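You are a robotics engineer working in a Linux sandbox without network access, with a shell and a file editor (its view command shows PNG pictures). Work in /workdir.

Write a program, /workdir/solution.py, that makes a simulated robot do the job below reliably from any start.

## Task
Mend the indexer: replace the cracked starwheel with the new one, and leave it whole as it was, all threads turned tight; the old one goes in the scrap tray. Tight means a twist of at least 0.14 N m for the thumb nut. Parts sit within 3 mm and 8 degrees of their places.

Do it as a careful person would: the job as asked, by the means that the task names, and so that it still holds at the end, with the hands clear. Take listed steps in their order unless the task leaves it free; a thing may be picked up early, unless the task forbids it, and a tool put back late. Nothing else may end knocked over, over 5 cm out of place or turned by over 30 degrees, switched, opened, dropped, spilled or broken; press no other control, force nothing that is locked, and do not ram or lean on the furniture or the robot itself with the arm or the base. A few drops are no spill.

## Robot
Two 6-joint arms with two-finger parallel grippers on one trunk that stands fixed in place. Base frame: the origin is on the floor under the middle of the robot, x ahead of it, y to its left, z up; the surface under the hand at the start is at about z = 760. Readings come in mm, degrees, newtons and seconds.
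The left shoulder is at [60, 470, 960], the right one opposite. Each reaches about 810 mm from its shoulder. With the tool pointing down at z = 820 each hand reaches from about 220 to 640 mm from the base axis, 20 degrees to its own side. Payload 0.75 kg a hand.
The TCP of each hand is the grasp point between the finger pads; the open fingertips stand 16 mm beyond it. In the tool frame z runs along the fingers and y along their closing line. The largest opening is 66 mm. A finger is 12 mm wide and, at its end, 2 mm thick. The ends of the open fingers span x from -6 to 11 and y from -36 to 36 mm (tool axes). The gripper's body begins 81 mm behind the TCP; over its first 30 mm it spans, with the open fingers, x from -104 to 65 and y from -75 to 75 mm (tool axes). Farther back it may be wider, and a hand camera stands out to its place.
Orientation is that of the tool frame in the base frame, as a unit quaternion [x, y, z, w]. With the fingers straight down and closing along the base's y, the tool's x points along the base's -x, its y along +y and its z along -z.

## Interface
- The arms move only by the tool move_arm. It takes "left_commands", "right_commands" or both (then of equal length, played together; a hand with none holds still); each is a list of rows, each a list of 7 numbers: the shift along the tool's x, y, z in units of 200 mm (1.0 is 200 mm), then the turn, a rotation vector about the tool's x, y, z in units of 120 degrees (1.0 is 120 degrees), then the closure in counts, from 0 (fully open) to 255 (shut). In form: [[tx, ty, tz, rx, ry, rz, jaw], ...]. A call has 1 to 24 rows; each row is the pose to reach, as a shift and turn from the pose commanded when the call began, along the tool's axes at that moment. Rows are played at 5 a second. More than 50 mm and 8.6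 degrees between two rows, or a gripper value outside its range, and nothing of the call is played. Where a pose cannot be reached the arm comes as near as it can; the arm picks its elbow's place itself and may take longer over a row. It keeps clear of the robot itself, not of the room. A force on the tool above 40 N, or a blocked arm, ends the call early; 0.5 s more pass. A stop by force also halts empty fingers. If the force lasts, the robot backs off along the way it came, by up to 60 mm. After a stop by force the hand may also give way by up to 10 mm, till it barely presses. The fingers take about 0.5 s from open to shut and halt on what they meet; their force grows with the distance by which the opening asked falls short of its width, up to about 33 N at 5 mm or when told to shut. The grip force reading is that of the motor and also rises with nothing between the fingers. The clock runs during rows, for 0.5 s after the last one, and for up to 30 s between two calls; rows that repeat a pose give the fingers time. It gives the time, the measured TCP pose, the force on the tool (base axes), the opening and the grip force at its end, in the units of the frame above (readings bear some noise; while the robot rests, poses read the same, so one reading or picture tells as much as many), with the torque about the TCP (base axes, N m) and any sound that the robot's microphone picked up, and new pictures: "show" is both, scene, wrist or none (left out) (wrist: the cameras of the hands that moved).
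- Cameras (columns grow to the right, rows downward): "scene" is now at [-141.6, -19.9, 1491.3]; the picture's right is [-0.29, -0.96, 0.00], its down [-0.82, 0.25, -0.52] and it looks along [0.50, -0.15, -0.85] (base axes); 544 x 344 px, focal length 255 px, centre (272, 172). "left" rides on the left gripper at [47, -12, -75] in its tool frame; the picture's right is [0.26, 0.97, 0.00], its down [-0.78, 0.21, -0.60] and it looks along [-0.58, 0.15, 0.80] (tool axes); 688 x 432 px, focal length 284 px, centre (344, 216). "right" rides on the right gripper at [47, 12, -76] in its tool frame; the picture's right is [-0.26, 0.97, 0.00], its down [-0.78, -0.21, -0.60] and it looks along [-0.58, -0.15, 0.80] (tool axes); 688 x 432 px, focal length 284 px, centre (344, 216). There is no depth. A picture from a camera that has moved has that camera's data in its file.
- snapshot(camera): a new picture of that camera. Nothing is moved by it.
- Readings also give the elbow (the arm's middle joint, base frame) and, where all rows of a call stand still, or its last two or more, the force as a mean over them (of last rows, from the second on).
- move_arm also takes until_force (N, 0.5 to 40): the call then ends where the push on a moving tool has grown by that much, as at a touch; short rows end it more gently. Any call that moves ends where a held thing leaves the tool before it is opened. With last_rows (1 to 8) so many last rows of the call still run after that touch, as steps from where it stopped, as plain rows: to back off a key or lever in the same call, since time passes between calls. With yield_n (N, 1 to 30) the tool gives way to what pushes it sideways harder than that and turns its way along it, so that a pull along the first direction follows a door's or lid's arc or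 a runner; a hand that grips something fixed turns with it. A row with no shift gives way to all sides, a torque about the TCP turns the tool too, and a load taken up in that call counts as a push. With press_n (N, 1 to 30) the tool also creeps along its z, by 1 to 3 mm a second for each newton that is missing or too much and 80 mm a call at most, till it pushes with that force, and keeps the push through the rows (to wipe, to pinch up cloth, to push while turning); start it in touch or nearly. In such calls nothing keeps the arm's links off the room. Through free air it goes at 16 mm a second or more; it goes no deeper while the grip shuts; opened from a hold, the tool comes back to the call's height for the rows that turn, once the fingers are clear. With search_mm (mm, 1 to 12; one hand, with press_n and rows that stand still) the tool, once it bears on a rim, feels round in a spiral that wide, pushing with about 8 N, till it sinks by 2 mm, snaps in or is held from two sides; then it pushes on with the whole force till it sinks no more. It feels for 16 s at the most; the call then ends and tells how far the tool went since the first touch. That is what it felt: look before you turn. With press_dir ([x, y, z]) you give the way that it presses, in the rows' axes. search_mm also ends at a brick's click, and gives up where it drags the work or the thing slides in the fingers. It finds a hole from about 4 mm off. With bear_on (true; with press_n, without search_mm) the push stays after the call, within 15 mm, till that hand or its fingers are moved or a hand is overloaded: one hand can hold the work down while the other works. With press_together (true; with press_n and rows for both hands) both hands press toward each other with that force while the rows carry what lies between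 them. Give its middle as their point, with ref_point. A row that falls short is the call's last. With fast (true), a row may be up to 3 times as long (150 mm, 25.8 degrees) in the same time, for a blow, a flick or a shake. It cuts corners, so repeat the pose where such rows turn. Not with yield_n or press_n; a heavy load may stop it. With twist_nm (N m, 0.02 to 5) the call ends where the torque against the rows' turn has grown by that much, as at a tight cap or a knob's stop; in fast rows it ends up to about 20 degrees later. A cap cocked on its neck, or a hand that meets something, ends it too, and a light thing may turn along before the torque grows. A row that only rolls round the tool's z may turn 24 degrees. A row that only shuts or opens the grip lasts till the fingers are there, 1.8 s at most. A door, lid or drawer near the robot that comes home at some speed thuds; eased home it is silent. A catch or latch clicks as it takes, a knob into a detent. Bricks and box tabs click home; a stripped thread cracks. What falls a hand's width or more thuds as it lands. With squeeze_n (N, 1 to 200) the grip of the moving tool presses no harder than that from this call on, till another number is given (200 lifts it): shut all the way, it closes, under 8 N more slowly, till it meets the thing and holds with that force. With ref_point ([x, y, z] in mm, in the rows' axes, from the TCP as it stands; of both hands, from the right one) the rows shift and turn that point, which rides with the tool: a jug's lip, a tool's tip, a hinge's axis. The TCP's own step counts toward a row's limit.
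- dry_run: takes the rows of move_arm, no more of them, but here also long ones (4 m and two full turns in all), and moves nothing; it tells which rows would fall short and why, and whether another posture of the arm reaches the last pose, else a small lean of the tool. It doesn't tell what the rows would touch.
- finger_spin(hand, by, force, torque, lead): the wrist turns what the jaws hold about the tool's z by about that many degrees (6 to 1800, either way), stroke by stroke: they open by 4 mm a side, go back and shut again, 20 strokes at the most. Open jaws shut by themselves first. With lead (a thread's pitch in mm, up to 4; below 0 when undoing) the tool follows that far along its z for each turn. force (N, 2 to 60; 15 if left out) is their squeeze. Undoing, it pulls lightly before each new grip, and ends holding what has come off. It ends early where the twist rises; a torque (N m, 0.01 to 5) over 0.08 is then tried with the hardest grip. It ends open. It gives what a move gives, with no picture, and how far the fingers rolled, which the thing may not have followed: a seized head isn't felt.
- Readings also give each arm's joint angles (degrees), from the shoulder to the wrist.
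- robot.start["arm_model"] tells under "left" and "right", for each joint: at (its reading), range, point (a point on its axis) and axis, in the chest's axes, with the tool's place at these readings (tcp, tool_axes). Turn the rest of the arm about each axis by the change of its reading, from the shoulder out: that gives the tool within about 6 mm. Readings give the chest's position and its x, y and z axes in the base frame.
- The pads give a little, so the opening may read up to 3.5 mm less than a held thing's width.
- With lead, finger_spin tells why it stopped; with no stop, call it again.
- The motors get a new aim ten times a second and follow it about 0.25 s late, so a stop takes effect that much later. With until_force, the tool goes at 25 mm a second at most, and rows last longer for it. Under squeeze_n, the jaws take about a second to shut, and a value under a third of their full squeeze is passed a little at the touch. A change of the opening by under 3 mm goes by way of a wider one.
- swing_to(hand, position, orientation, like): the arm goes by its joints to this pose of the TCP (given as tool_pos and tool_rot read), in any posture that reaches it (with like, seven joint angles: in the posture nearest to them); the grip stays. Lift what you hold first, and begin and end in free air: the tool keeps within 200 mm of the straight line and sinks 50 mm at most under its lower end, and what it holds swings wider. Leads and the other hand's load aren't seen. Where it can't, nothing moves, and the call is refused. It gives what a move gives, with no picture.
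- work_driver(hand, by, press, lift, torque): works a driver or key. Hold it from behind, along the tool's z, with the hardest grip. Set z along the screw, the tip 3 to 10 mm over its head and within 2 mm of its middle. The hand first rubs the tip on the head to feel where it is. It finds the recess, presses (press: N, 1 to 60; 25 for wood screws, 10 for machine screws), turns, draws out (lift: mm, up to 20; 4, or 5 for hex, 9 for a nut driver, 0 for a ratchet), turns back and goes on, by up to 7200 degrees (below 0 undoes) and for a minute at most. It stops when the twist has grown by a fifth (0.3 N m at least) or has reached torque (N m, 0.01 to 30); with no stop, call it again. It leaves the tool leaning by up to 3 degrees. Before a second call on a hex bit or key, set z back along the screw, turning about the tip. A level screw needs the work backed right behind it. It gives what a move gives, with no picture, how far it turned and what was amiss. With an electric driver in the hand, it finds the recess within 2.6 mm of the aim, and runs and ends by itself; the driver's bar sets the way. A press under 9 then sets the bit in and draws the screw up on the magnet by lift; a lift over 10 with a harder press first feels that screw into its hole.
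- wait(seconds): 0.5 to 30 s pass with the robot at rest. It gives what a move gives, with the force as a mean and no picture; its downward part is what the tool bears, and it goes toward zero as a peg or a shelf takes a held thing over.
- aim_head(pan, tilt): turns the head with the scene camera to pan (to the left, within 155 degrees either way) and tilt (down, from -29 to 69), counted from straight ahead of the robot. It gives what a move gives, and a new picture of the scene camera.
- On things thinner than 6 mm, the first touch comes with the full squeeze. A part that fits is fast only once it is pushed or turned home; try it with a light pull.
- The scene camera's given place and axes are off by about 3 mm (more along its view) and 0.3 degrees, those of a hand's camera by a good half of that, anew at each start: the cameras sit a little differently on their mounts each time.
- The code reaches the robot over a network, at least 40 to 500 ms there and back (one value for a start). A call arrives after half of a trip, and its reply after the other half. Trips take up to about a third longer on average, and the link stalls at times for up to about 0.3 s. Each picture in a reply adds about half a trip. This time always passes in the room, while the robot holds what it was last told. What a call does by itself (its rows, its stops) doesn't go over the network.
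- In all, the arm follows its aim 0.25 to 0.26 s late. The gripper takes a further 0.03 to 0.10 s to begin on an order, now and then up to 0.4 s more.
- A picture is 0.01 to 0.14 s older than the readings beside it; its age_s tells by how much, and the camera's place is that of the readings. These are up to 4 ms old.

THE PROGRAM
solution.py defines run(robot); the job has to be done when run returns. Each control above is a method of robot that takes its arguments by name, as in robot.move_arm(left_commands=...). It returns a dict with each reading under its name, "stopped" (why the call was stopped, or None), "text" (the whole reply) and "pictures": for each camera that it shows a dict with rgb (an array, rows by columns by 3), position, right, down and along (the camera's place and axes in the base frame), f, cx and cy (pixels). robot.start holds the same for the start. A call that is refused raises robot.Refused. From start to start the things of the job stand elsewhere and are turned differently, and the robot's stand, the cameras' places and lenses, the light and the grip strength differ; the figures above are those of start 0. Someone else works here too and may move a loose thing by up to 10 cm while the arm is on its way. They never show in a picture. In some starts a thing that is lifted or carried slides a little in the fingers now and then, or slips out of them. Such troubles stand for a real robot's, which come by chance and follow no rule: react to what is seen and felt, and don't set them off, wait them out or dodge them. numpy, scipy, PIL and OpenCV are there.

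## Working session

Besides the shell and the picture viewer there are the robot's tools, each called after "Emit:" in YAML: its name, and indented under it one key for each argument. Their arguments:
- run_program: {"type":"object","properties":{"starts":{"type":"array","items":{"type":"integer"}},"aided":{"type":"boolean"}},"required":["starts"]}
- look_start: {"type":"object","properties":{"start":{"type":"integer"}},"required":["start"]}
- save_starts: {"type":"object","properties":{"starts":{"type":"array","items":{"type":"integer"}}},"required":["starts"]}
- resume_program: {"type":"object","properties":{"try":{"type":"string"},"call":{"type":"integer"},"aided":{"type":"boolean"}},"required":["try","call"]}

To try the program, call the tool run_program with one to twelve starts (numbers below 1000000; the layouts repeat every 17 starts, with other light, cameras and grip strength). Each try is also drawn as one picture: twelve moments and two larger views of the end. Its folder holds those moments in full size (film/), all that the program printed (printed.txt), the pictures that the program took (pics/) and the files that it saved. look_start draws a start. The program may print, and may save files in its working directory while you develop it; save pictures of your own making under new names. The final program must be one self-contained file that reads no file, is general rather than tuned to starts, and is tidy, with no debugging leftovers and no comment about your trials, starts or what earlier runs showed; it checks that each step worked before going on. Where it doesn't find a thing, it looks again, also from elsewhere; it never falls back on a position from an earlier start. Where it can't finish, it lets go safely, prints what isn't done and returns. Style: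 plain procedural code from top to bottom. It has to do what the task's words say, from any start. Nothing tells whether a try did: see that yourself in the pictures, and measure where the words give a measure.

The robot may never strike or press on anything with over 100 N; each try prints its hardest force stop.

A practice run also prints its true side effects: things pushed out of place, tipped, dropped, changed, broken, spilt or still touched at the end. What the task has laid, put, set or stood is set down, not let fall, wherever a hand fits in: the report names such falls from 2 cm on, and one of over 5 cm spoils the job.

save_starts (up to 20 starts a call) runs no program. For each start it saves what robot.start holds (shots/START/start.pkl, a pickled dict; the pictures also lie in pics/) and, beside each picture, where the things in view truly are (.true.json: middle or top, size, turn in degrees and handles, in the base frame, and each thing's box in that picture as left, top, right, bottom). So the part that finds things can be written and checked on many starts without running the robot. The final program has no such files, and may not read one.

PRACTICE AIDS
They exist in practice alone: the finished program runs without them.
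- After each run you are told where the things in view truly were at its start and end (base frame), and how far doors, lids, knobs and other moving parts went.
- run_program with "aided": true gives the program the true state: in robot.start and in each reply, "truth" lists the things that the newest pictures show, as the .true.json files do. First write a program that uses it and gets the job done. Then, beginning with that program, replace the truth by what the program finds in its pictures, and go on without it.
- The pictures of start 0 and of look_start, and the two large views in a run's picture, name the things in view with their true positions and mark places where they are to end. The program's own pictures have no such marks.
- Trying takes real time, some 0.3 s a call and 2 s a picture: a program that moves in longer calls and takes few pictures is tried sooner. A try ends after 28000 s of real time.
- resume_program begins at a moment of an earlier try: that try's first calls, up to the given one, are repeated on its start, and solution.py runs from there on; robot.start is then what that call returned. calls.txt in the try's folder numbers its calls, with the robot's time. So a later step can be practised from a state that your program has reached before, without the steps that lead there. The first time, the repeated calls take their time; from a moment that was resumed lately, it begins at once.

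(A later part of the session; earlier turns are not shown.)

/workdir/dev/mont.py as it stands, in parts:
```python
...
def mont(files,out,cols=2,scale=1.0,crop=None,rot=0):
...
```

View /workdir/runs/019_start4/film.png

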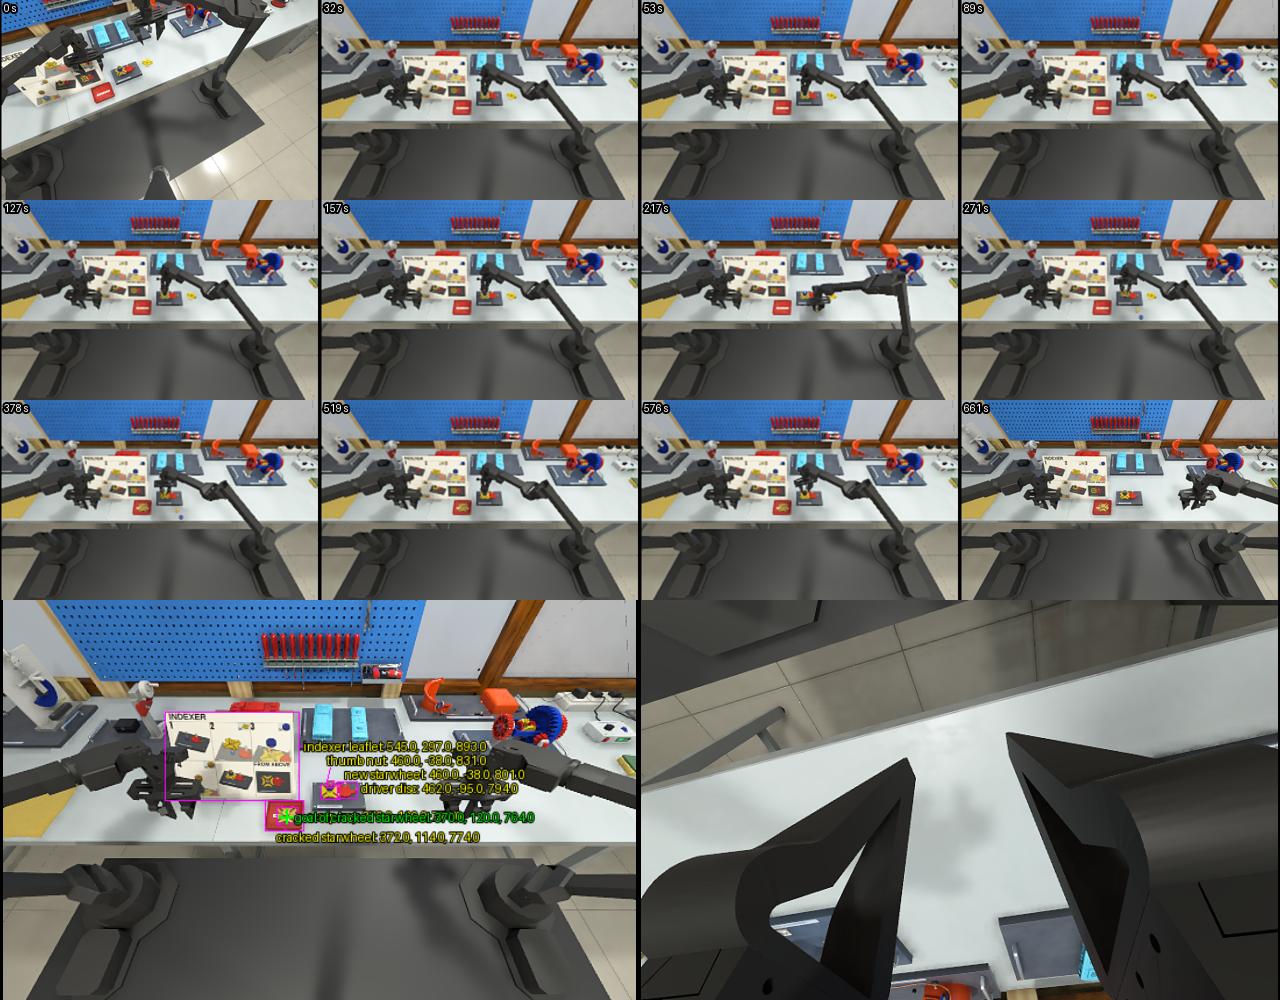

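```bash
cd /workdir/runs && for s in 1 4 15; do echo == $s; grep -vE "grasp thumb|undo|do up" 019_start$s/printed.txt | cut -c1-170; done | head -330
```

```text
== 1
6 survey indexer 0.88 [401.4 -37.4 759.7   0.1   0.1  -0.3]
6 survey scrap tray [306.9 120.4 760.   -0.   -0.   -0.5] (320.0, 120.0, 0.0, -90.0, 0)
6 survey new wheel [ 367.7 -332.2  759.9    0.     0.   -34.7] (378.0, -336.0, 0.0, -124.0, 0)
      7 move r [ 261.3 -261.9  955. ] [ 2.   3.5  8.   1.1 -0.9  0. ] [-2.6, -3.7, -0.5] 65.9
11 indexer right 0.89 [423.3 -40.7 758.7  -2.5  -3.9   1.2]
13 site 0.92 [-0.2  0.9  1.9 -0.1  0.1  0.3] [-11.5  -2.6   3.6   2.5   3.8  -1.8]
13 on post thumb nut 0.94 [-0.1  0.  63.7 -0.   0.  -2. ] (410.0, -38.0, 64.0, -90.0, 0)
16 site 0.91 [-0.7  0.2 -0.5  0.1  0.2 -0. ] [-11.1  -2.6   4.1   2.4   3.6  -1.8]
107 pull 8 0.10 [5.6, 9.0, -15.7] (410.0, -38.0, 69.0, 137.0, 0)
115 pull 8 0.10 [-1.8, -1.5, -17.0] (410.0, -38.0, 70.0, -103.0, 0)
123 pull 8 2.90 [2.3, 3.7, -5.8] (410.0, -39.0, 74.0, 16.0, 0)
130 pull 8 4.60 [-0.4, 0.5, -3.7] (410.0, -39.0, 74.0, 136.0, 1)
131 pull 14 13.40 [-0.4, -1.0, -3.4] (409.0, -39.0, 83.0, 136.0, 1)
132 held 0.86 [ -0.4  -0.1 -18.7  -0.1   0.    0.7]
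132 site 0.90 [ 1.1 -0.2  0.2 -0.1 -0.2  0. ] [-11.8  -2.6   3.9   2.5   3.8  -1.8]
139 put thumb nut 0 [ 289.8 -114.3  760.     0.     0.    -0.5] (300.0, -114.0, 0.0, 110.0, 0)
CHECKPOINT taking off the thumb nut 139 229.3
143 site 0.91 [-0.1  0.2  0.6  0.1  0.1 -0.1] [-11.8  -2.6   3.3   2.4   3.8  -1.6]
143 on post collar 0.91 [ 0.  -0.  50.5  0.  -0.   0.1] (410.0, -38.0, 51.0, -90.0, 0)
147 site 0.91 [-0.6 -0.4 -0.3  0.   0.1  0.3] [-11.4  -2.2   3.7   2.4   3.6  -1.9]
151 grasp collar 28.80 [ -0.2   0.  -17.6   0.   -0.1  -0.1]
152 lift [-0.9 -0.9 65.2 -0.2  0.2 -0.2] [1.5, 1.3, -4.0] (409.0, -39.0, 66.0, -90.0, 0)
153 lift [-2.3 -1.1 79.9 -0.7  1.  -0.2] [0.6, 0.0, -2.8] (407.0, -40.0, 80.0, -90.0, 1)
154 lift [-3.1 -2.  86.4 -0.9  1.4 -0.2] [-6.9, -7.8, -0.2] (407.0, -40.0, 87.0, -90.0, 2)
155 held 0.81 [ -0.   -0.3 -17.9   0.   -0.1  -0.1]
155 site 0.84 [ 0.2 -0.1  0.1 -0.  -0.  -0.1] [-11.5  -2.2   3.6   2.4   3.7  -1.8]
162 put collar 4 [ 235.2 -127.   760.     0.     0.    -0.2] (245.0, -127.0, 0.0, -92.0, 0)
CHECKPOINT taking off the collar 162 264.2
166 site 0.91 [ 0.1  0.2  0.1  0.   0.  -0. ] [-11.6  -2.3   3.5   2.4   3.7  -1.7]
166 on post old wheel 0.91 [ 0.1 -0.  30.8  0.  -0.   0.1] (410.0, -38.0, 31.0, -90.0, 0)
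169 site 0.89 [-0.6 -0.1  0.  -0.   0.1  0.4] [-11.2  -2.3   3.4   2.4   3.6  -2.1]
171 grasp old wheel 22.70 [  1.    0.  -25.2   0.1  -0.2  -0.1]
172 lift [ 0.1  0.  47.7 -0.5  0.4 -0.1] [1.0, 1.2, -4.3] (410.0, -38.0, 47.0, -90.0, 1)
173 lift [-0.1 -0.4 65.4 -0.5  0.1 -0.3] [1.3, 2.2, -3.3] (409.0, -39.0, 65.0, -90.0, 1)
174 lift [-0.7 -1.4 82.1 -0.9  0.6 -0.5] [0.1, 1.9, -4.1] (409.0, -40.0, 81.0, -90.0, 1)
175 held 0.89 [  1.   -0.2 -25.6   0.1  -0.2   0.4]
175 site 0.76 [ 0.9  0.1 -0.1  0.  -0.2 -0.5] [-11.7  -2.4   3.5   2.4   3.8  -1.6]
183 put old wheel 4 [262.6 -11.6 760.    0.    0.   -0.5] (272.0, -6.0, 0.0, -91.0, 0)
      189 move l [249.9 276.1 958.6] [ 2.6 -4.   7.9 -1.3 -1.2  0.3] [-3.2, 4.1, -1.3] 65.9
194 indexer left 0.73 [408.6 -45.9 759.8  -0.6   0.3  -6.1]
196 sight old wheel 0.83 [264.1  -5.3 758.7   0.4  -0.4  -1.6] (272.0, -6.0, 0.0, -91.0, 0)
199 closer old wheel 0.80 [263.8  -5.6 759.3   0.3  -0.1  -1.7]
201 closer old wheel 0.82 [263.7  -5.5 759.6   0.1  -0.1  -1.7]
204 grasp old wheel 22.70 [  2.1   0.  -25.4  -0.5  -0.4   0.1]
207 sight scrap tray 0.91 [315.  114.9 763.8   0.7   0.1   0. ] (320.0, 120.0, 0.0, -90.0, 0)
214 put old wheel 8 [315.7 113.6 760.    0.    0.    0. ] (323.0, 108.0, 4.0, -90.0, 0)
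216 sight old wheel 0.80 [314.5 108.8 763.7  -0.1  -0.5  -0.2] (323.0, 108.0, 4.0, -90.0, 0)
CHECKPOINT putting the cracked starwheel in the scrap tray 216 349.6
222 sight new wheel 0.85 [ 364.4 -340.6  761.4   -1.     0.4  -32.9] (378.0, -336.0, 0.0, -124.0, 0)
225 closer new wheel 0.86 [ 364.5 -338.9  761.9   -0.9    1.2  -32.3]
227 closer new wheel 0.88 [ 364.9 -337.7  762.2   -0.4    1.6  -32.1]
230 grasp new wheel 22.70 [ -1.1   0.  -26.5   0.2   0.3   0.4]
236 held 0.88 [ -0.9  -0.2 -26.8   0.2   0.3   6.2]
236 site 0.63 [-0.2 -0.1  0.  -0.   0.1 -0.1] [-11.7  -2.4   3.5   2.4   3.7  -1.5]
239 held 0.90 [ -0.9  -0.2 -26.7   0.2   0.3   6.3]
239 site 0.77 [-0.3  0.2  0.2 -0.  -0.1  0.2] [-11.3  -2.6   3.3   2.4   3.7  -1.8]
239 aim [ 0.3 -0.9 80.6 -0.2  0.  -0.3] (410.0, -39.0, 81.0, -90.0, 1)
240 level 75.50 [-1.2 -0.1 70.3 -0.1  0.  -0.2] [1.1, 0.2, 2.1] (408.0, -38.0, 70.0, -90.0, 1)
241 level 63.50 [-0.1 -0.4 58.8 -0.2  0.  -0.3] [2.2, 1.3, 2.3] (410.0, -38.0, 59.0, -91.0, 1)
242 level 38.80 [ 0.2 -0.7 38.1 -0.2  0.  -0.5] [1.0, 1.9, 8.0] (410.0, -38.0, 38.0, -91.0, 1)
243 level 38.80 [-1.5 -0.4 33.1 -0.3  0.2  0.1] [5.2, 4.6, 2.4] (410.0, -38.0, 34.0, -91.0, 0)
244 seat [-1.3  0.1 30.3 -0.4  0.6 -0. ] [-7.5, -10.6, 4.7] (410.0, -38.0, 31.0, -91.0, 0)
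244 level 75.50 [-1.3  0.1 30.3 -0.4  0.6 -0. ] [-7.5, -10.6, 4.7] (410.0, -38.0, 31.0, -91.0, 0)
247 site 0.65 [-0.2  0.2 -0.4  0.   0.1  0.2] [-11.2  -2.8   3.7   2.4   3.7  -2. ]
247 on post new wheel 0.89 [-0.2 -0.3 30.9  0.  -0.   0.4] (410.0, -38.0, 31.0, -90.0, 0)
CHECKPOINT fitting the new starwheel 247 404.0
251 sight collar 0.91 [ 237.7 -125.1  759.1    0.    -0.1   -0.2] (245.0, -127.0, 0.0, -92.0, 0)
254 closer collar 0.92 [ 235.8 -126.9  759.7    0.    -0.1   -8. ]
256 closer collar 0.88 [ 235.  -127.1  760.2    0.    -0.1  -16. ]
258 grasp collar 28.20 [  0.5   0.  -18.5   0.1  -0.    0.6]
262 held 0.86 [  0.3  -0.2 -18.8   0.1  -0.    0.6]
262 site 0.82 [ 0.3 -0.2  0.4  0.2 -0.4  0. ] [-10.8  -2.2   3.3   2.2   4.   -2. ]
265 held 0.84 [  0.3  -0.2 -18.8   0.1  -0.    0.1]
265 site 0.82 [ 0.  -0.1 -0.   0.   0.   0.1] [-10.8  -2.    3.3   2.2   4.   -2.1]
265 aim [ 0.6  0.5 82.   0.1  0.1 -0. ] (410.0, -38.0, 83.0, -74.0, 2)
266 level 75.50 [-0.6  0.5 69.6  0.   0.1  0.1] [1.8, 0.7, 2.2] (409.0, -38.0, 71.0, -74.0, 2)
267 level 63.50 [ 0.4  0.1 58.3 -0.2  0.1 -0. ] [0.3, -1.6, 2.0] (410.0, -38.0, 59.0, -74.0, 1)
268 seat [ 1.2  0.5 49.9 -0.2 -0.  -0.2] [2.5, 2.7, 7.1] (410.0, -38.0, 51.0, -74.0, 1)
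268 level 75.50 [ 1.2  0.5 49.9 -0.2 -0.  -0.2] [2.5, 2.7, 7.1] (410.0, -38.0, 51.0, -74.0, 1)
271 site 0.74 [-0.1 -0.  -0.4 -0.1  0.1 -0. ] [-11.   -2.2   3.8   2.3   3.9  -2.1]
271 on post collar 0.89 [ 0.4  0.5 50.7 -0.   0.  -0. ] (410.0, -38.0, 51.0, -74.0, 0)
CHECKPOINT fitting the collar 271 440.9
275 sight thumb nut 0.91 [ 292.5 -113.5  759.1    0.     0.    -4.6] (300.0, -114.0, 0.0, 110.0, 0)
278 closer thumb nut 0.92 [ 291.8 -114.3  758.7    0.     0.1   -5.1]
280 closer thumb nut 0.93 [ 290.8 -114.3  760.2    0.1    0.2   -5.3]
287 held 0.80 [ -0.6  -0.1 -18.8   0.3  -0.4  -3.1]
287 site 0.80 [ 0.2 -0.1  0.1 -0.1 -0.  -0.3] [-11.   -2.2   3.6   2.3   3.9  -1.8]
290 held 0.80 [ -0.9  -0.2 -18.5   0.3  -0.4  -2.3]
290 site 0.78 [ 0.1  0.3  0.8  0.  -0.1  0.2] [-11.   -2.4   2.8   2.3   4.   -2. ]
290 aim [ 0.6 -0.1 80.6 -0.3  0.1  0.6] (410.0, -38.0, 81.0, 115.0, 1)
291 level 75.50 [ 0.1 -0.4 71.1 -0.  -0.   0.8] [0.9, 1.4, 1.0] (410.0, -39.0, 72.0, 115.0, 0)
293 seat [   0.1    0.2   68.3   -0.7   -0.6 -101.4] [-4.5, -6.7, 5.1] (410.0, -38.0, 69.0, 12.0, 0)
293 level 75.50 [   0.1    0.2   68.3   -0.7   -0.6 -101.4] [-4.5, -6.7, 5.1] (410.0, -38.0, 69.0, 12.0, 0)
395 tighten 0.26 0.08 (410.0, -38.0, 64.0, 130.0, 0)
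396 tighten 0.28 0.08 (410.0, -38.0, 64.0, 128.0, 0)
397 tighten 0.28 0.08 (410.0, -38.0, 64.0, 128.0, 0)
398 tighten 0.28 0.08 (410.0, -38.0, 64.0, 127.0, 0)
399 tighten 0.34 0.08 (410.0, -38.0, 64.0, 126.0, 0)
402 site 0.77 [-0.4  0.9 -0.2  0.3 -0.3 -0.2] [-9.9 -2.6  2.9  2.   4.3 -1.9]
402 on post thumb nut 0.89 [ 0.3  0.2 62.2 -0.   0.   7.9] (410.0, -38.0, 64.0, 126.0, 0)
CHECKPOINT screwing the thumb nut tight 402 664.3
The indexer is mended and the cracked starwheel is in the scrap tray.
== 4
6 survey indexer 0.88 [463.4 -35.7 759.9   0.    0.   -0.1]
6 survey scrap tray [363.8 121.6 759.7  -0.   -0.   -0.4] (370.0, 120.0, 0.0, -90.0, 0)
6 survey new wheel [ 482.8 -237.3  760.1    0.     0.    20.2] (480.0, -241.0, 0.0, -161.0, 0)
11 indexer right 0.85 [455.7 -35.8 760.2   1.1   1.6   1.5]
13 site 0.90 [ 0.   0.7  0.5  0.2 -0.1  0. ] [ 3.9  3.7 -1.9 -1.3 -1.5 -1.6]
13 on post thumb nut 0.94 [-0.1 -0.  63.9 -0.   0.  -1.6] (460.0, -38.0, 64.0, -90.0, 0)
18 site 0.88 [ 0.4 -0.2 -0.9 -0.1 -0.  -0. ] [ 3.5  3.6 -1.  -1.1 -1.5 -1.6]
129 pull 8 0.50 [-6.2, -6.1, -18.5] (460.0, -38.0, 69.0, 143.0, 0)
139 pull 8 0.10 [7.9, 9.2, -6.9] (460.0, -38.0, 70.0, -96.0, 0)
147 pull 8 5.80 [-5.6, -6.3, -2.2] (459.0, -39.0, 80.0, 24.0, 0)
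148 pull 14 12.50 [-9.0, -10.2, -1.2] (459.0, -39.0, 86.0, 24.0, 0)
149 held 0.88 [ -0.6   0.  -19.6  -0.3  -0.2  -8. ]
149 site 0.86 [-0.4  0.7  0.8  0.2  0.2  0.1] [ 3.6  3.3 -1.8 -1.3 -1.7 -1.7]
156 put thumb nut 4 [ 349.4 -115.7  760.     0.     0.    -0.1] (346.0, -119.0, 0.0, 14.0, 0)
CHECKPOINT taking off the thumb nut 156 222.7
160 site 0.90 [ 0.1  0.  -0.1  0.1 -0.1 -0. ] [ 3.6  3.5 -1.6 -1.4 -1.6 -1.7]
160 on post collar 0.90 [ 0.  -0.  50.6 -0.  -0.   0.1] (460.0, -38.0, 51.0, -90.0, 0)
164 site 0.88 [ 0.4 -0.1  0.3  0.   0.1 -0.1] [ 3.1  3.6 -1.9 -1.4 -1.6 -1.6]
169 grasp collar 28.80 [ -1.7   0.  -20.1   0.3   0.4   0.2]
170 lift [ 0.7  1.2 66.6  0.3 -0.1  0. ] [7.1, 6.0, -1.9] (461.0, -37.0, 67.0, -90.0, 0)
171 lift [ 1.2  1.6 84.2  0.8 -0.6  0. ] [11.0, 12.3, -0.7] (461.0, -36.0, 84.0, -90.0, 1)
172 held 0.88 [ -1.3  -0.  -21.3   0.3   0.4   0.2]
172 site 0.83 [-0.1 -0.3 -0.1 -0.1  0.1 -0.1] [ 3.   3.7 -1.8 -1.3 -1.8 -1.5]
180 put collar 4 [ 297.1 -140.2  760.     0.     0.    -0.2] (294.0, -143.0, 0.0, -89.0, 0)
CHECKPOINT taking off the collar 180 255.7
184 site 0.86 [-0.4  0.2  0.2 -0.   0.1  0.1] [ 3.3  3.5 -2.  -1.3 -1.8 -1.6]
184 on post old wheel 0.88 [ 0.1  0.  30.8  0.  -0.   0.1] (460.0, -38.0, 31.0, -90.0, 0)
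187 site 0.85 [ 0.3  0.5 -0.1 -0.  -0.1 -0.1] [ 3.1  3.  -1.9 -1.3 -1.7 -1.5]
189 grasp old wheel 22.80 [  0.9   0.  -25.4   0.   -0.    0.1]
190 lift [-0.1 -0.6 45.9 -0.   0.   0.2] [5.4, 4.8, -3.4] (460.0, -38.0, 46.0, -90.0, 0)
191 lift [-0.1 -0.8 59.8 -0.2  0.2  0.2] [2.9, 1.1, -4.0] (460.0, -38.0, 59.0, -90.0, 0)
192 lift [-0.9 -1.2 74.3 -0.3  0.3  0.2] [-8.3, -9.5, -1.1] (459.0, -39.0, 74.0, -90.0, 0)
193 lift [-0.8  0.2 87.  -0.5  0.4  0.3] [-1.6, -2.3, 0.5] (459.0, -37.0, 86.0, -90.0, 1)
194 held 0.87 [  0.4   0.1 -25.9   0.    0.    0.2]
194 site 0.65 [-0.1 -0.5  0.1  0.2 -0.1  0.4] [ 3.5  3.9 -2.  -1.5 -1.6 -1.9]
201 put old wheel 4 [324.2 -12.1 760.    0.    0.   -0.3] (321.0, -15.0, 0.0, -89.0, 0)
212 indexer left 0.87 [455.7 -30.9 758.3  -0.1   2.5   2.3]
214 sight old wheel 0.89 [325.5 -11.5 759.    0.6  -0.3   1. ] (321.0, -15.0, 0.0, -89.0, 0)
217 closer old wheel 0.87 [325.5 -12.3 759.5   0.4  -0.3   1.1]
219 closer old wheel 0.88 [325.4 -12.3 759.8   0.2  -0.2   1.4]
221 grasp old wheel 22.80 [  0.2   0.  -26.5  -0.    0.1  -0.1]
224 sight scrap tray 0.92 [374.9 116.5 764.3  -0.1  -0.1   0.8] (370.0, 120.0, 0.0, -90.0, 0)
231 put old wheel 8 [374.7 116.3 760.    0.    0.    0.8] (372.0, 114.0, 4.0, -91.0, 0)
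233 sight old wheel 0.88 [374.5 115.3 763.8  -0.1  -0.4   0.3] (372.0, 114.0, 4.0, -91.0, 0)
CHECKPOINT putting the cracked starwheel in the scrap tray 233 332.2
      237 move r [ 323.2 -301.6  934.1] [ 2.8  0.7  8.1  0.7 -0.8  0. ] [-4.3, -2.0, 0.2] 38.7
240 sight new wheel 0.88 [ 485.3 -237.5  757.7   -0.1   -0.8   17.9] (480.0, -241.0, 0.0, -161.0, 0)
243 closer new wheel 0.85 [ 484.5 -238.3  757.3    0.6   -1.   -72.2]
245 closer new wheel 0.89 [ 484.6 -238.1  757.8    0.7   -0.9  -72.3]
248 grasp new wheel 22.80 [  0.5   0.  -25.6  -0.    0.1   0.2]
253 held 0.92 [  0.5   0.1 -25.2   0.    0.1  -0.6]
253 site 0.61 [-0.  -0.  -0.2 -0.   0.  -0. ] [ 3.4  3.9 -1.8 -1.4 -1.6 -1.8]
255 held 0.90 [  0.4   0.1 -25.2   0.    0.1  -0.6]
255 site 0.75 [ 0.1  0.2  0.2  0.  -0.1 -0.2] [ 3.4  3.7 -1.9 -1.5 -1.6 -1.7]
255 aim [ 0.9  0.1 80.3  0.  -0.2 -0.3] (461.0, -38.0, 80.0, -91.0, 1)
256 level 75.50 [-0.1 -1.2 70.8  0.  -0.2 -0.3] [11.2, 11.7, -0.5] (460.0, -39.0, 71.0, -90.0, 1)
257 level 63.50 [-0.7 -0.1 61.4 -0.2 -0.1 -0.1] [-0.3, -1.1, 1.7] (459.0, -39.0, 62.0, -90.0, 0)
258 level 63.50 [-0.4 -0.2 55.2 -0.5 -0.1  0.4] [9.2, 8.3, 2.4] (460.0, -38.0, 55.0, -90.0, 1)
259 level 38.80 [ 0.   0.  38.2 -0.5 -0.1  0.4] [-0.5, 1.4, 5.8] (460.0, -38.0, 38.0, -90.0, 1)
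260 level 38.80 [-0.3  0.6 36.3 -0.7 -0.1  1.5] [-2.9, -4.0, 1.4] (460.0, -38.0, 37.0, -91.0, 0)
261 level 38.80 [-0.2  0.7 36.1 -0.7 -0.1  1.7] [1.2, 2.8, 2.0] (460.0, -38.0, 37.0, -91.0, 0)
262 level 38.80 [-1.6  0.4 30.5 -1.   0.1  3.4] [2.1, 2.8, 2.0] (460.0, -38.0, 31.0, -92.0, 0)
263 seat [-1.5  0.3 30.5 -1.1  0.2  3.8] [-10.3, -9.8, 1.5] (460.0, -38.0, 31.0, -91.0, 0)
263 level 75.50 [-1.5  0.3 30.5 -1.1  0.2  3.8] [-10.3, -9.8, 1.5] (460.0, -38.0, 31.0, -91.0, 0)
266 site 0.64 [-0.1 -0.1 -0.2 -0.1  0.1  0. ] [ 3.4  3.7 -1.8 -1.4 -1.7 -1.7]
266 on post new wheel 0.89 [-0.2 -0.2 30.9  0.  -0.   0.4] (460.0, -38.0, 31.0, -90.0, 0)
CHECKPOINT fitting the new starwheel 266 395.7
271 sight collar 0.93 [ 297.1 -141.3  758.2    0.    -0.    -0.3] (294.0, -143.0, 0.0, -89.0, 0)
274 closer collar 0.91 [ 297.5 -140.5  758.6   -0.    -0.1    8. ]
276 closer collar 0.92 [ 297.3 -140.1  758.6   -0.1   -0.3   16.1]
278 grasp collar 27.90 [ -1.2   0.  -18.4  -0.    0.2   0.3]
282 held 0.82 [ -0.6  -0.1 -18.9  -0.    0.2   0.3]
282 site 0.76 [-0.3 -0.2  0.   0.2 -0.4  0.4] [ 4.4  4.1 -1.8 -1.5 -1.3 -2.1]
284 held 0.86 [ -0.6  -0.1 -18.9  -0.    0.2   0. ]
284 site 0.81 [ 0.3  0.1  0.1  0.   0.  -0.1] [ 4.1  4.1 -1.9 -1.6 -1.3 -2. ]
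284 aim [-0.6  0.7 81.4 -0.  -0.1  0.1] (458.0, -38.0, 83.0, -105.0, 0)
285 level 75.50 [-0.7 -0.1 69.6  0.1 -0.3  0.1] [4.0, 4.3, 2.2] (459.0, -39.0, 71.0, -105.0, 0)
286 level 63.50 [ 0.4  0.4 61.5  0.2 -0.5  0.2] [0.4, 0.7, 1.5] (459.0, -38.0, 63.0, -105.0, 1)
287 level 63.50 [ 0.5  0.1 54.1  0.1 -0.4  0.3] [3.7, 3.3, -0.8] (460.0, -38.0, 55.0, -105.0, 1)
288 seat [ 0.8  0.6 49.4  0.3 -0.5  0.2] [5.3, 6.2, 6.0] (460.0, -38.0, 51.0, -105.0, 1)
288 level 75.50 [ 0.8  0.6 49.4  0.3 -0.5  0.2] [5.3, 6.2, 6.0] (460.0, -38.0, 51.0, -105.0, 1)
291 site 0.75 [ 0.2 -0.2 -0.3 -0.1 -0.   0. ] [ 3.9  4.1 -1.6 -1.5 -1.2 -2. ]
291 on post collar 0.91 [ 0.2  0.1 50.6 -0.   0.   0.1] (460.0, -38.0, 51.0, -104.0, 0)
CHECKPOINT fitting the collar 291 435.0
294 sight thumb nut 0.88 [ 349.1 -116.1  758.6    0.     0.     1.1] (346.0, -119.0, 0.0, 14.0, 0)
297 closer thumb nut 0.92 [ 350.1 -115.7  757.6    0.     0.1    0.2]
299 closer thumb nut 0.96 [ 349.3 -114.8  759.7    0.    -0.    -0.2]
305 held 0.92 [  1.7  -0.1 -19.6  -0.4  -0.1   0. ]
305 site 0.77 [-0.1  0.4 -0.   0.1  0.1  0. ] [ 3.8  3.8 -1.6 -1.5 -1.3 -2. ]
307 held 0.95 [  1.6  -0.  -19.4  -0.4  -0.1  -0. ]
307 site 0.79 [-0.1 -0.   0.2 -0.  -0.  -0. ] [ 4.   3.8 -1.8 -1.5 -1.3 -2. ]
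307 aim [ 0.7 -0.3 80.5 -0.   0.   0.2] (460.0, -39.0, 81.0, 13.0, 0)
308 level 75.50 [-0.   0.1 70.4  0.3 -0.1  0.4] [-5.2, -5.5, -1.5] (460.0, -38.0, 70.0, 14.0, 0)
310 seat [  0.5   0.7  69.3   1.5   0.7 -99.2] [7.2, 6.9, 4.8] (460.0, -38.0, 69.0, -86.0, 0)
310 level 75.50 [  0.5   0.7  69.3   1.5   0.7 -99.2] [7.2, 6.9, 4.8] (460.0, -38.0, 69.0, -86.0, 0)
      STOP 430 stopped in row 9 (right hand): the torque grew by the amount asked; the commanded pose is now the measured one
431 tighten 0.20 0.08 (460.0, -38.0, 64.0, 4.0, 0)
432 tighten 0.33 0.08 (460.0, -38.0, 64.0, 3.0, 0)
435 site 0.84 [-0.3 -0.2  0.2  0.1  0.   0. ] [ 4.2  4.2 -1.9 -1.6 -1.3 -2. ]
435 on post thumb nut 0.92 [ 0.3  0.3 63.4  0.   0.  -8.9] (460.0, -38.0, 64.0, 3.0, 0)
CHECKPOINT screwing the thumb nut tight 435 652.9
The indexer is mended and the cracked starwheel is in the scrap tray.
== 15
6 survey indexer 0.88 [459.3  63.5 759.8   0.    0.1  -0.5]
6 survey scrap tray [366.3 214.8 759.9   0.    0.  -89.4] (370.0, 220.0, 0.0, -90.0, 0)
6 survey new wheel [ 477.6 -113.1  759.9   -0.     0.    35.5] (480.0, -116.0, 0.0, 36.0, 0)
      7 move l [275.9 267.4 953.1] [ 3.9 -4.7  7.  -0.8 -0.8 -0.3] [-3.5, 3.7, -1.1] 65.9
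11 indexer left 0.86 [455.   48.6 762.2  -3.9   1.    0.9]
13 site 0.88 [ 1.4  0.8  0.8  0.1 -0.4  0.2] [ 1.2  5.4 -3.   3.8 -0.6 -1.6]
13 on post thumb nut 0.90 [-0.2 -0.  63.8  0.  -0.   1.2] (460.0, 62.0, 64.0, -90.0, 0)
17 site 0.92 [-0.1 -0.8  0.1 -0.3  0.3 -0.1] [ 0.7  5.8 -3.   4.1 -1.  -1.5]
106 pull 8 0.30 [-7.3, 6.8, -11.5] (460.0, 62.0, 69.0, 154.0, 0)
115 pull 8 9.40 [1.6, -1.1, -1.5] (460.0, 62.0, 80.0, -86.0, 1)
116 pull 14 15.00 [-2.9, 3.4, -2.8] (460.0, 63.0, 85.0, -85.0, 1)
117 held 0.83 [  0.3   0.2 -19.7   0.5  -0.6   9.3]
117 site 0.81 [ 0.1  0.9  0.2  0.3 -0.2 -0. ] [ 0.9  5.4 -3.2  3.8 -0.8 -1.5]
125 put thumb nut 8 [350.9 105.4 760.    0.    0.   -0.5] (352.0, 105.0, 0.0, -116.0, 0)
CHECKPOINT taking off the thumb nut 125 182.9
128 site 0.86 [ 0.1 -0.2 -0.1 -0.  -0.  -0. ] [ 0.8  5.5 -3.1  3.8 -0.8 -1.4]
128 on post collar 0.85 [ 0.1  0.1 50.3  0.  -0.   0.1] (460.0, 62.0, 51.0, -90.0, 0)
132 site 0.89 [ 0.2 -0.4  0.2 -0.   0.   0.2] [ 0.6  6.  -3.3  3.8 -0.8 -1.6]
134 grasp collar 28.90 [  1.    0.  -19.4  -0.2   0.    0.1]
135 lift [-0.6  1.8 64.6  0.1  0.2  0. ] [1.6, -3.1, -5.1] (459.0, 63.0, 64.0, -90.0, 0)
136 lift [-3.3  4.3 77.3  0.8  0.8  0.1] [-0.8, 1.0, -3.7] (456.0, 66.0, 77.0, -90.0, 1)
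137 lift [-2.5  3.1 84.   1.5  1.5  0.2] [-9.7, 9.6, -0.6] (457.0, 65.0, 83.0, -90.0, 2)
138 held 0.87 [  0.7   0.2 -20.8  -0.2   0.    0.2]
138 site 0.79 [-0.3  0.3 -0.4 -0.1 -0.1 -0.2] [ 1.1  5.4 -2.9  3.9 -0.7 -1.4]
146 put collar 4 [296.4 103.1 760.    0.    0.   -0.3] (297.0, 103.0, 0.0, -91.0, 0)
CHECKPOINT taking off the collar 146 212.1
150 site 0.91 [-0.2  0.2  0.  -0.   0.1  0. ] [ 1.1  5.1 -2.9  4.  -0.8 -1.4]
150 on post old wheel 0.92 [-0.1  0.  31.2  0.   0.  -0. ] (460.0, 62.0, 31.0, -90.0, 0)
154 site 0.85 [ 0.4 -0.3  0.3 -0.  -0.1  0.4] [ 0.9  5.4 -3.2  4.  -0.7 -1.8]
157 grasp old wheel 22.90 [ -0.3   0.  -28.   -0.4   0.1   0.2]
158 lift [-0.4  0.4 44.5 -0.   0.  -0. ] [1.3, -2.7, -4.7] (460.0, 62.0, 44.0, -90.0, 0)
159 lift [-0.5  0.4 57.1  0.   0.  -0.2] [1.7, -2.3, -5.5] (460.0, 62.0, 57.0, -90.0, 0)
160 lift [-1.6  1.4 70.1  0.4  0.5 -0.3] [-1.1, -0.1, -4.6] (459.0, 63.0, 70.0, -90.0, 0)
161 lift [-0.4  0.4 89.7  0.4  0.5 -0.5] [-8.2, 7.1, -2.8] (460.0, 62.0, 89.0, -90.0, 1)
162 held 0.86 [  0.2   0.  -28.6  -0.4   0.1   0.2]
162 site 0.67 [-0.2  0.4 -0.1  0.   0.2 -0.5] [ 0.7  5.1 -3.   4.  -0.8 -1.3]
165 sight scrap tray 0.89 [ 367.5  220.8  760.     0.4   -0.1 -179.4] (370.0, 220.0, 0.0, -90.0, 0)
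171 put old wheel 4 [367.2 222.1 760.    0.    0.    1. ] (367.0, 220.0, 4.0, -90.0, 0)
173 sight old wheel 0.80 [367.2 222.  762.9   0.6  -1.1   0.5] (367.0, 220.0, 4.0, -90.0, 0)
CHECKPOINT putting the cracked starwheel in the scrap tray 173 247.3
181 indexer right 0.91 [459.8  70.2 760.7   1.1  -0.4   0.3]
184 sight new wheel 0.92 [ 480.3 -115.1  759.3   -0.5   -0.5   35.7] (480.0, -116.0, 0.0, 36.0, 0)
187 closer new wheel 0.85 [ 480.1 -115.6  759.3    0.5   -1.   -54.3]
190 closer new wheel 0.89 [ 479.5 -115.7  759.7    0.6   -0.6  -54.4]
194 grasp new wheel 22.90 [  0.1   0.  -26.4   0.5   0.1   0. ]
202 put new wheel 4 [318.    2.4 760.    0.    0.   -0.5] (320.0, 1.0, 0.0, 90.0, 0)
      208 move l [251.8 240.2 942.9] [ 2.  -3.9  7.  -1.3 -0.8 -0.4] [-2.9, 4.0, -1.3] 38.9
212 sight new wheel 0.81 [315.4   2.5 760.    0.6   0.5   0.2] (320.0, 1.0, 0.0, 90.0, 0)
215 closer new wheel 0.85 [316.4   1.7 760.4   0.6   0.5   0.4]
217 closer new wheel 0.88 [316.9   0.9 760.8   0.5   0.7   0.5]
219 grasp new wheel 22.90 [ -0.2   0.  -26.1  -0.1  -0.1   0.2]
223 held 0.88 [ -0.1   0.  -26.3  -0.1  -0.1   0.3]
223 site 0.65 [0.  0.  0.2 0.  0.  0.2] [ 0.7  5.1 -3.2  4.  -0.9 -1.5]
227 held 0.89 [ -0.1   0.1 -26.3  -0.1  -0.    0.3]
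227 site 0.75 [ 0.1 -0.1 -0.1  0.   0.1  0.1] [ 0.4  5.2 -3.1  4.  -0.9 -1.5]
227 aim [-0.7  1.1 80.3  0.   0.1  0. ] (459.0, 63.0, 80.0, 90.0, 0)
232 held 0.90 [ -0.1   0.  -26.3  -0.2  -0.    0.3]
232 site 0.77 [ 0.  -0.3  0.2 -0.  -0.  -0.1] [ 0.5  5.4 -3.3  4.  -0.9 -1.5]
232 aim [ 0.3  0.2 81.8 -0.1  0.   0.1] (460.0, 62.0, 82.0, 90.0, 0)
233 level 75.50 [-0.9  1.1 66.7  0.   0.   0.3] [-6.1, 5.7, 0.0] (459.0, 63.0, 67.0, 90.0, 0)
234 level 63.50 [-0.6 -0.1 55.2  0.4  0.4  0.2] [-7.9, 7.6, -0.1] (460.0, 62.0, 55.0, 90.0, 1)
235 level 38.80 [ 0.  -0.6 32.3  0.6  0.6  0.3] [0.7, -0.9, 2.9] (460.0, 62.0, 32.0, 90.0, 1)
236 seat [ 0.  -0.8 30.3  0.6  0.6  0.2] [1.7, -1.6, 11.8] (460.0, 62.0, 30.0, 90.0, 1)
236 level 75.50 [ 0.  -0.8 30.3  0.6  0.6  0.2] [1.7, -1.6, 11.8] (460.0, 62.0, 30.0, 90.0, 1)
239 site 0.65 [-0.1  0.2 -0.2  0.1 -0.1  0.1] [ 0.7  5.4 -3.   3.8 -0.8 -1.6]
239 on post new wheel 0.88 [ 0.3 -0.1 31.1  0.  -0.  -0.2] (460.0, 62.0, 31.0, 90.0, 0)
CHECKPOINT fitting the new starwheel 239 339.5
243 sight collar 0.88 [293.7 104.3 758.2   0.   -0.   -0.3] (297.0, 103.0, 0.0, -91.0, 0)
246 closer collar 0.92 [294.9 103.8 758.5   0.1  -0.1   8.1]
248 closer collar 0.90 [295.6 103.5 759.    0.2  -0.2   8.1]
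251 grasp collar 28.50 [ -0.1   0.  -18.5   0.3  -0.1   0.1]
255 held 0.87 [  0.4   0.2 -18.2   0.3  -0.1   0.1]
255 site 0.73 [ 0.3 -0.1 -0.   0.1 -0.  -0.3] [ 0.5  5.6 -3.   3.8 -0.7 -1.3]
258 held 0.88 [  0.4   0.2 -18.2   0.3  -0.1   0. ]
258 site 0.81 [ 0.  -0.1  0.4  0.   0.1  0.2] [ 0.3  5.8 -3.4  3.8 -0.8 -1.5]
258 aim [-0.5  0.6 81.2 -0.2 -0.  -0.3] (459.0, 62.0, 82.0, -99.0, 0)
259 level 75.50 [-0.7  1.8 71.4 -0.1 -0.1 -0.3] [-6.0, 4.5, 1.1] (459.0, 63.0, 73.0, -99.0, 0)
260 level 63.50 [-0.6  1.4 61.6 -0.1 -0.1 -0.3] [-1.0, 0.2, 2.1] (459.0, 63.0, 63.0, -99.0, 0)
261 level 63.50 [-0.4  0.7 56.  -0.3 -0.3 -0.3] [-3.8, 3.7, -3.3] (460.0, 62.0, 57.0, -99.0, 0)
262 seat [-0.1  0.5 51.3 -0.6 -0.5 -0.2] [0.8, -2.4, 2.5] (460.0, 62.0, 52.0, -99.0, 1)
262 level 75.50 [-0.1  0.5 51.3 -0.6 -0.5 -0.2] [0.8, -2.4, 2.5] (460.0, 62.0, 52.0, -99.0, 1)
265 site 0.75 [-0.1  0.2  0.1  0.   0.2  0.1] [ 0.1  5.6 -3.5  3.7 -1.  -1.6]
265 on post collar 0.92 [-0.1  0.2 50.  -0.  -0.   0. ] (460.0, 62.0, 51.0, -99.0, 0)
CHECKPOINT fitting the collar 265 377.7
268 sight thumb nut 0.91 [349.9 106.1 758.1   0.    0.1   1. ] (352.0, 105.0, 0.0, -116.0, 0)
271 closer thumb nut 0.95 [349.8 105.7 759.    0.    0.    0.3]
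273 closer thumb nut 0.95 [350.  105.5 759.1  -0.   -0.    0. ]
279 held 0.88 [ -0.9   0.1 -18.    0.    0.2   0.3]
279 site 0.76 [ 0.3 -0.  -0.5 -0.1 -0.4 -0.3] [ 0.5  5.6 -3.1  3.8 -0.7 -1.3]
281 held 0.89 [ -0.9   0.  -17.9   0.    0.2   0.1]
281 site 0.81 [ 0.2  0.1  0.2  0.  -0.1  0.1] [ 0.4  5.5 -3.3  3.8 -0.6 -1.4]
281 aim [ 0.1 -0.4 81.5 -0.1  0.1 -0.5] (461.0, 61.0, 81.0, -116.0, 1)
282 level 75.50 [-0.6 -0.2 69.6 -0.3  0.  -0.4] [4.7, -4.3, 2.3] (460.0, 62.0, 70.0, -116.0, 0)
284 seat [ -0.3  -0.2  69.1  -0.2  -0.8 -99.8] [1.2, -2.1, 6.6] (460.0, 62.0, 69.0, 145.0, 0)
284 level 75.50 [ -0.3  -0.2  69.1  -0.2  -0.8 -99.8] [1.2, -2.1, 6.6] (460.0, 62.0, 69.0, 145.0, 0)
      STOP 397 stopped in row 7 (left hand): the torque grew by the amount asked; the commanded pose is now the measured one
398 tighten 0.17 0.07 (460.0, 62.0, 64.0, -112.0, 0)
399 tighten 0.22 0.07 (460.0, 62.0, 64.0, -112.0, 0)
400 tighten 0.33 0.07 (460.0, 62.0, 64.0, -112.0, 0)
      402 move l [457.5  66.7 866.9] [ 1.8 -2.6 13.1 -1.  -1.1  1. ] [-0.9, -0.6, -3.9] 39.2
403 site 0.76 [-0.5 -0.3 -0.2 -0.1  0.4 -0.1] [ 0.2  5.6 -3.1  3.9 -1.  -1.2]
403 on post thumb nut 0.83 [-0.5  0.2 63.6 -0.  -0.   4.4] (460.0, 62.0, 64.0, -112.0, 0)
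CHECKPOINT screwing the thumb nut tight 403 575.0
The indexer is mended and the cracked starwheel is in the scrap tray.
```

```bash
cd /workdir && ls runs/019_start15/pics | head -80; cat dev/mont.py; ls dev
```

```text
000_left.json
000_left.png
000_right.json
000_right.png
000_scene.json
000_scene.png
007_scene.json
007_scene.png
013_left.json
013_left.png
015_left.json
015_left.png
021_left.json
021_left.png
142_left.json
142_left.png
155_left.json
155_left.png
159_left.json
159_left.png
166_left.json
166_left.png
180_left.json
180_left.png
184_left.json
184_left.png
193_left.json
193_left.png
196_left.json
196_left.png
205_left.json
205_left.png
214_right.json
214_right.png
217_right.json
217_right.png
221_right.json
221_right.png
224_right.json
224_right.png
248_left.json
248_left.png
251_left.json
251_left.png
253_left.json
253_left.png
260_left.json
260_left.png
264_left.json
264_left.png
269_left.json
269_left.png
277_left.json
277_left.png
281_left.json
281_left.png
284_left.json
284_left.png
286_left.json
286_left.png
294_left.json
294_left.png
297_left.json
297_left.png
305_left.json
305_left.png
308_left.json
308_left.png
311_left.json
311_left.png
313_left.json
313_left.png
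320_left.json
320_left.png
322_left.json
322_left.png
451_left.json
451_left.png
import sys
from PIL import Image
def mont(files,out,cols=2,scale=1.0,crop=None,rot=0):
    ims=[Image.open(f).convert('RGB') if isinstance(f,str) else Image.fromarray(f) for f in files]
    if crop: ims=[i.crop(crop) for i in ims]
    if rot: ims=[i.rotate(rot) for i in ims]
    ims=[i.resize((int(i.width*scale),int(i.height*scale)),Image.LANCZOS) for i in ims]
    w=max(i.width for i in ims);h=max(i.height for i in ims)
    W=Image.new('RGB',(w*cols,h*((len(ims)+cols-1)//cols)))
    for k,i in enumerate(ims): W.paste(i,((k%cols)*w,(k//cols)*h))
    W.save(out)
an1.py
an2.py
an3.py
an4.py
an5.py
an6.py
ba0.py
build_exp.sh
calfing.py
calgeo.py
col.py
ctl.py
e1.py
e2.py
e3.py
fing.py
fits0.pkl
jt.py
jt2.py
kin.py
mont.py
nutfit.py
nutfit2.py
nutfit3.py
ov.py
plot.py
t1.py
t2.py
t3.py
trk.py
v1.py
v2.py
zoom.py
```

```bash
cd /workdir && python3 -c "
import sys; sys.path.insert(0,'dev')
from mont import mont
d='runs/019_start15/pics/'
mont([d+f for f in ['155_left.png','193_left.png','221_right.png','224_right.png','281_left.png','451_left.png']],'/tmp/m.png',2,1.0)
"
```

```text
(no output)
```

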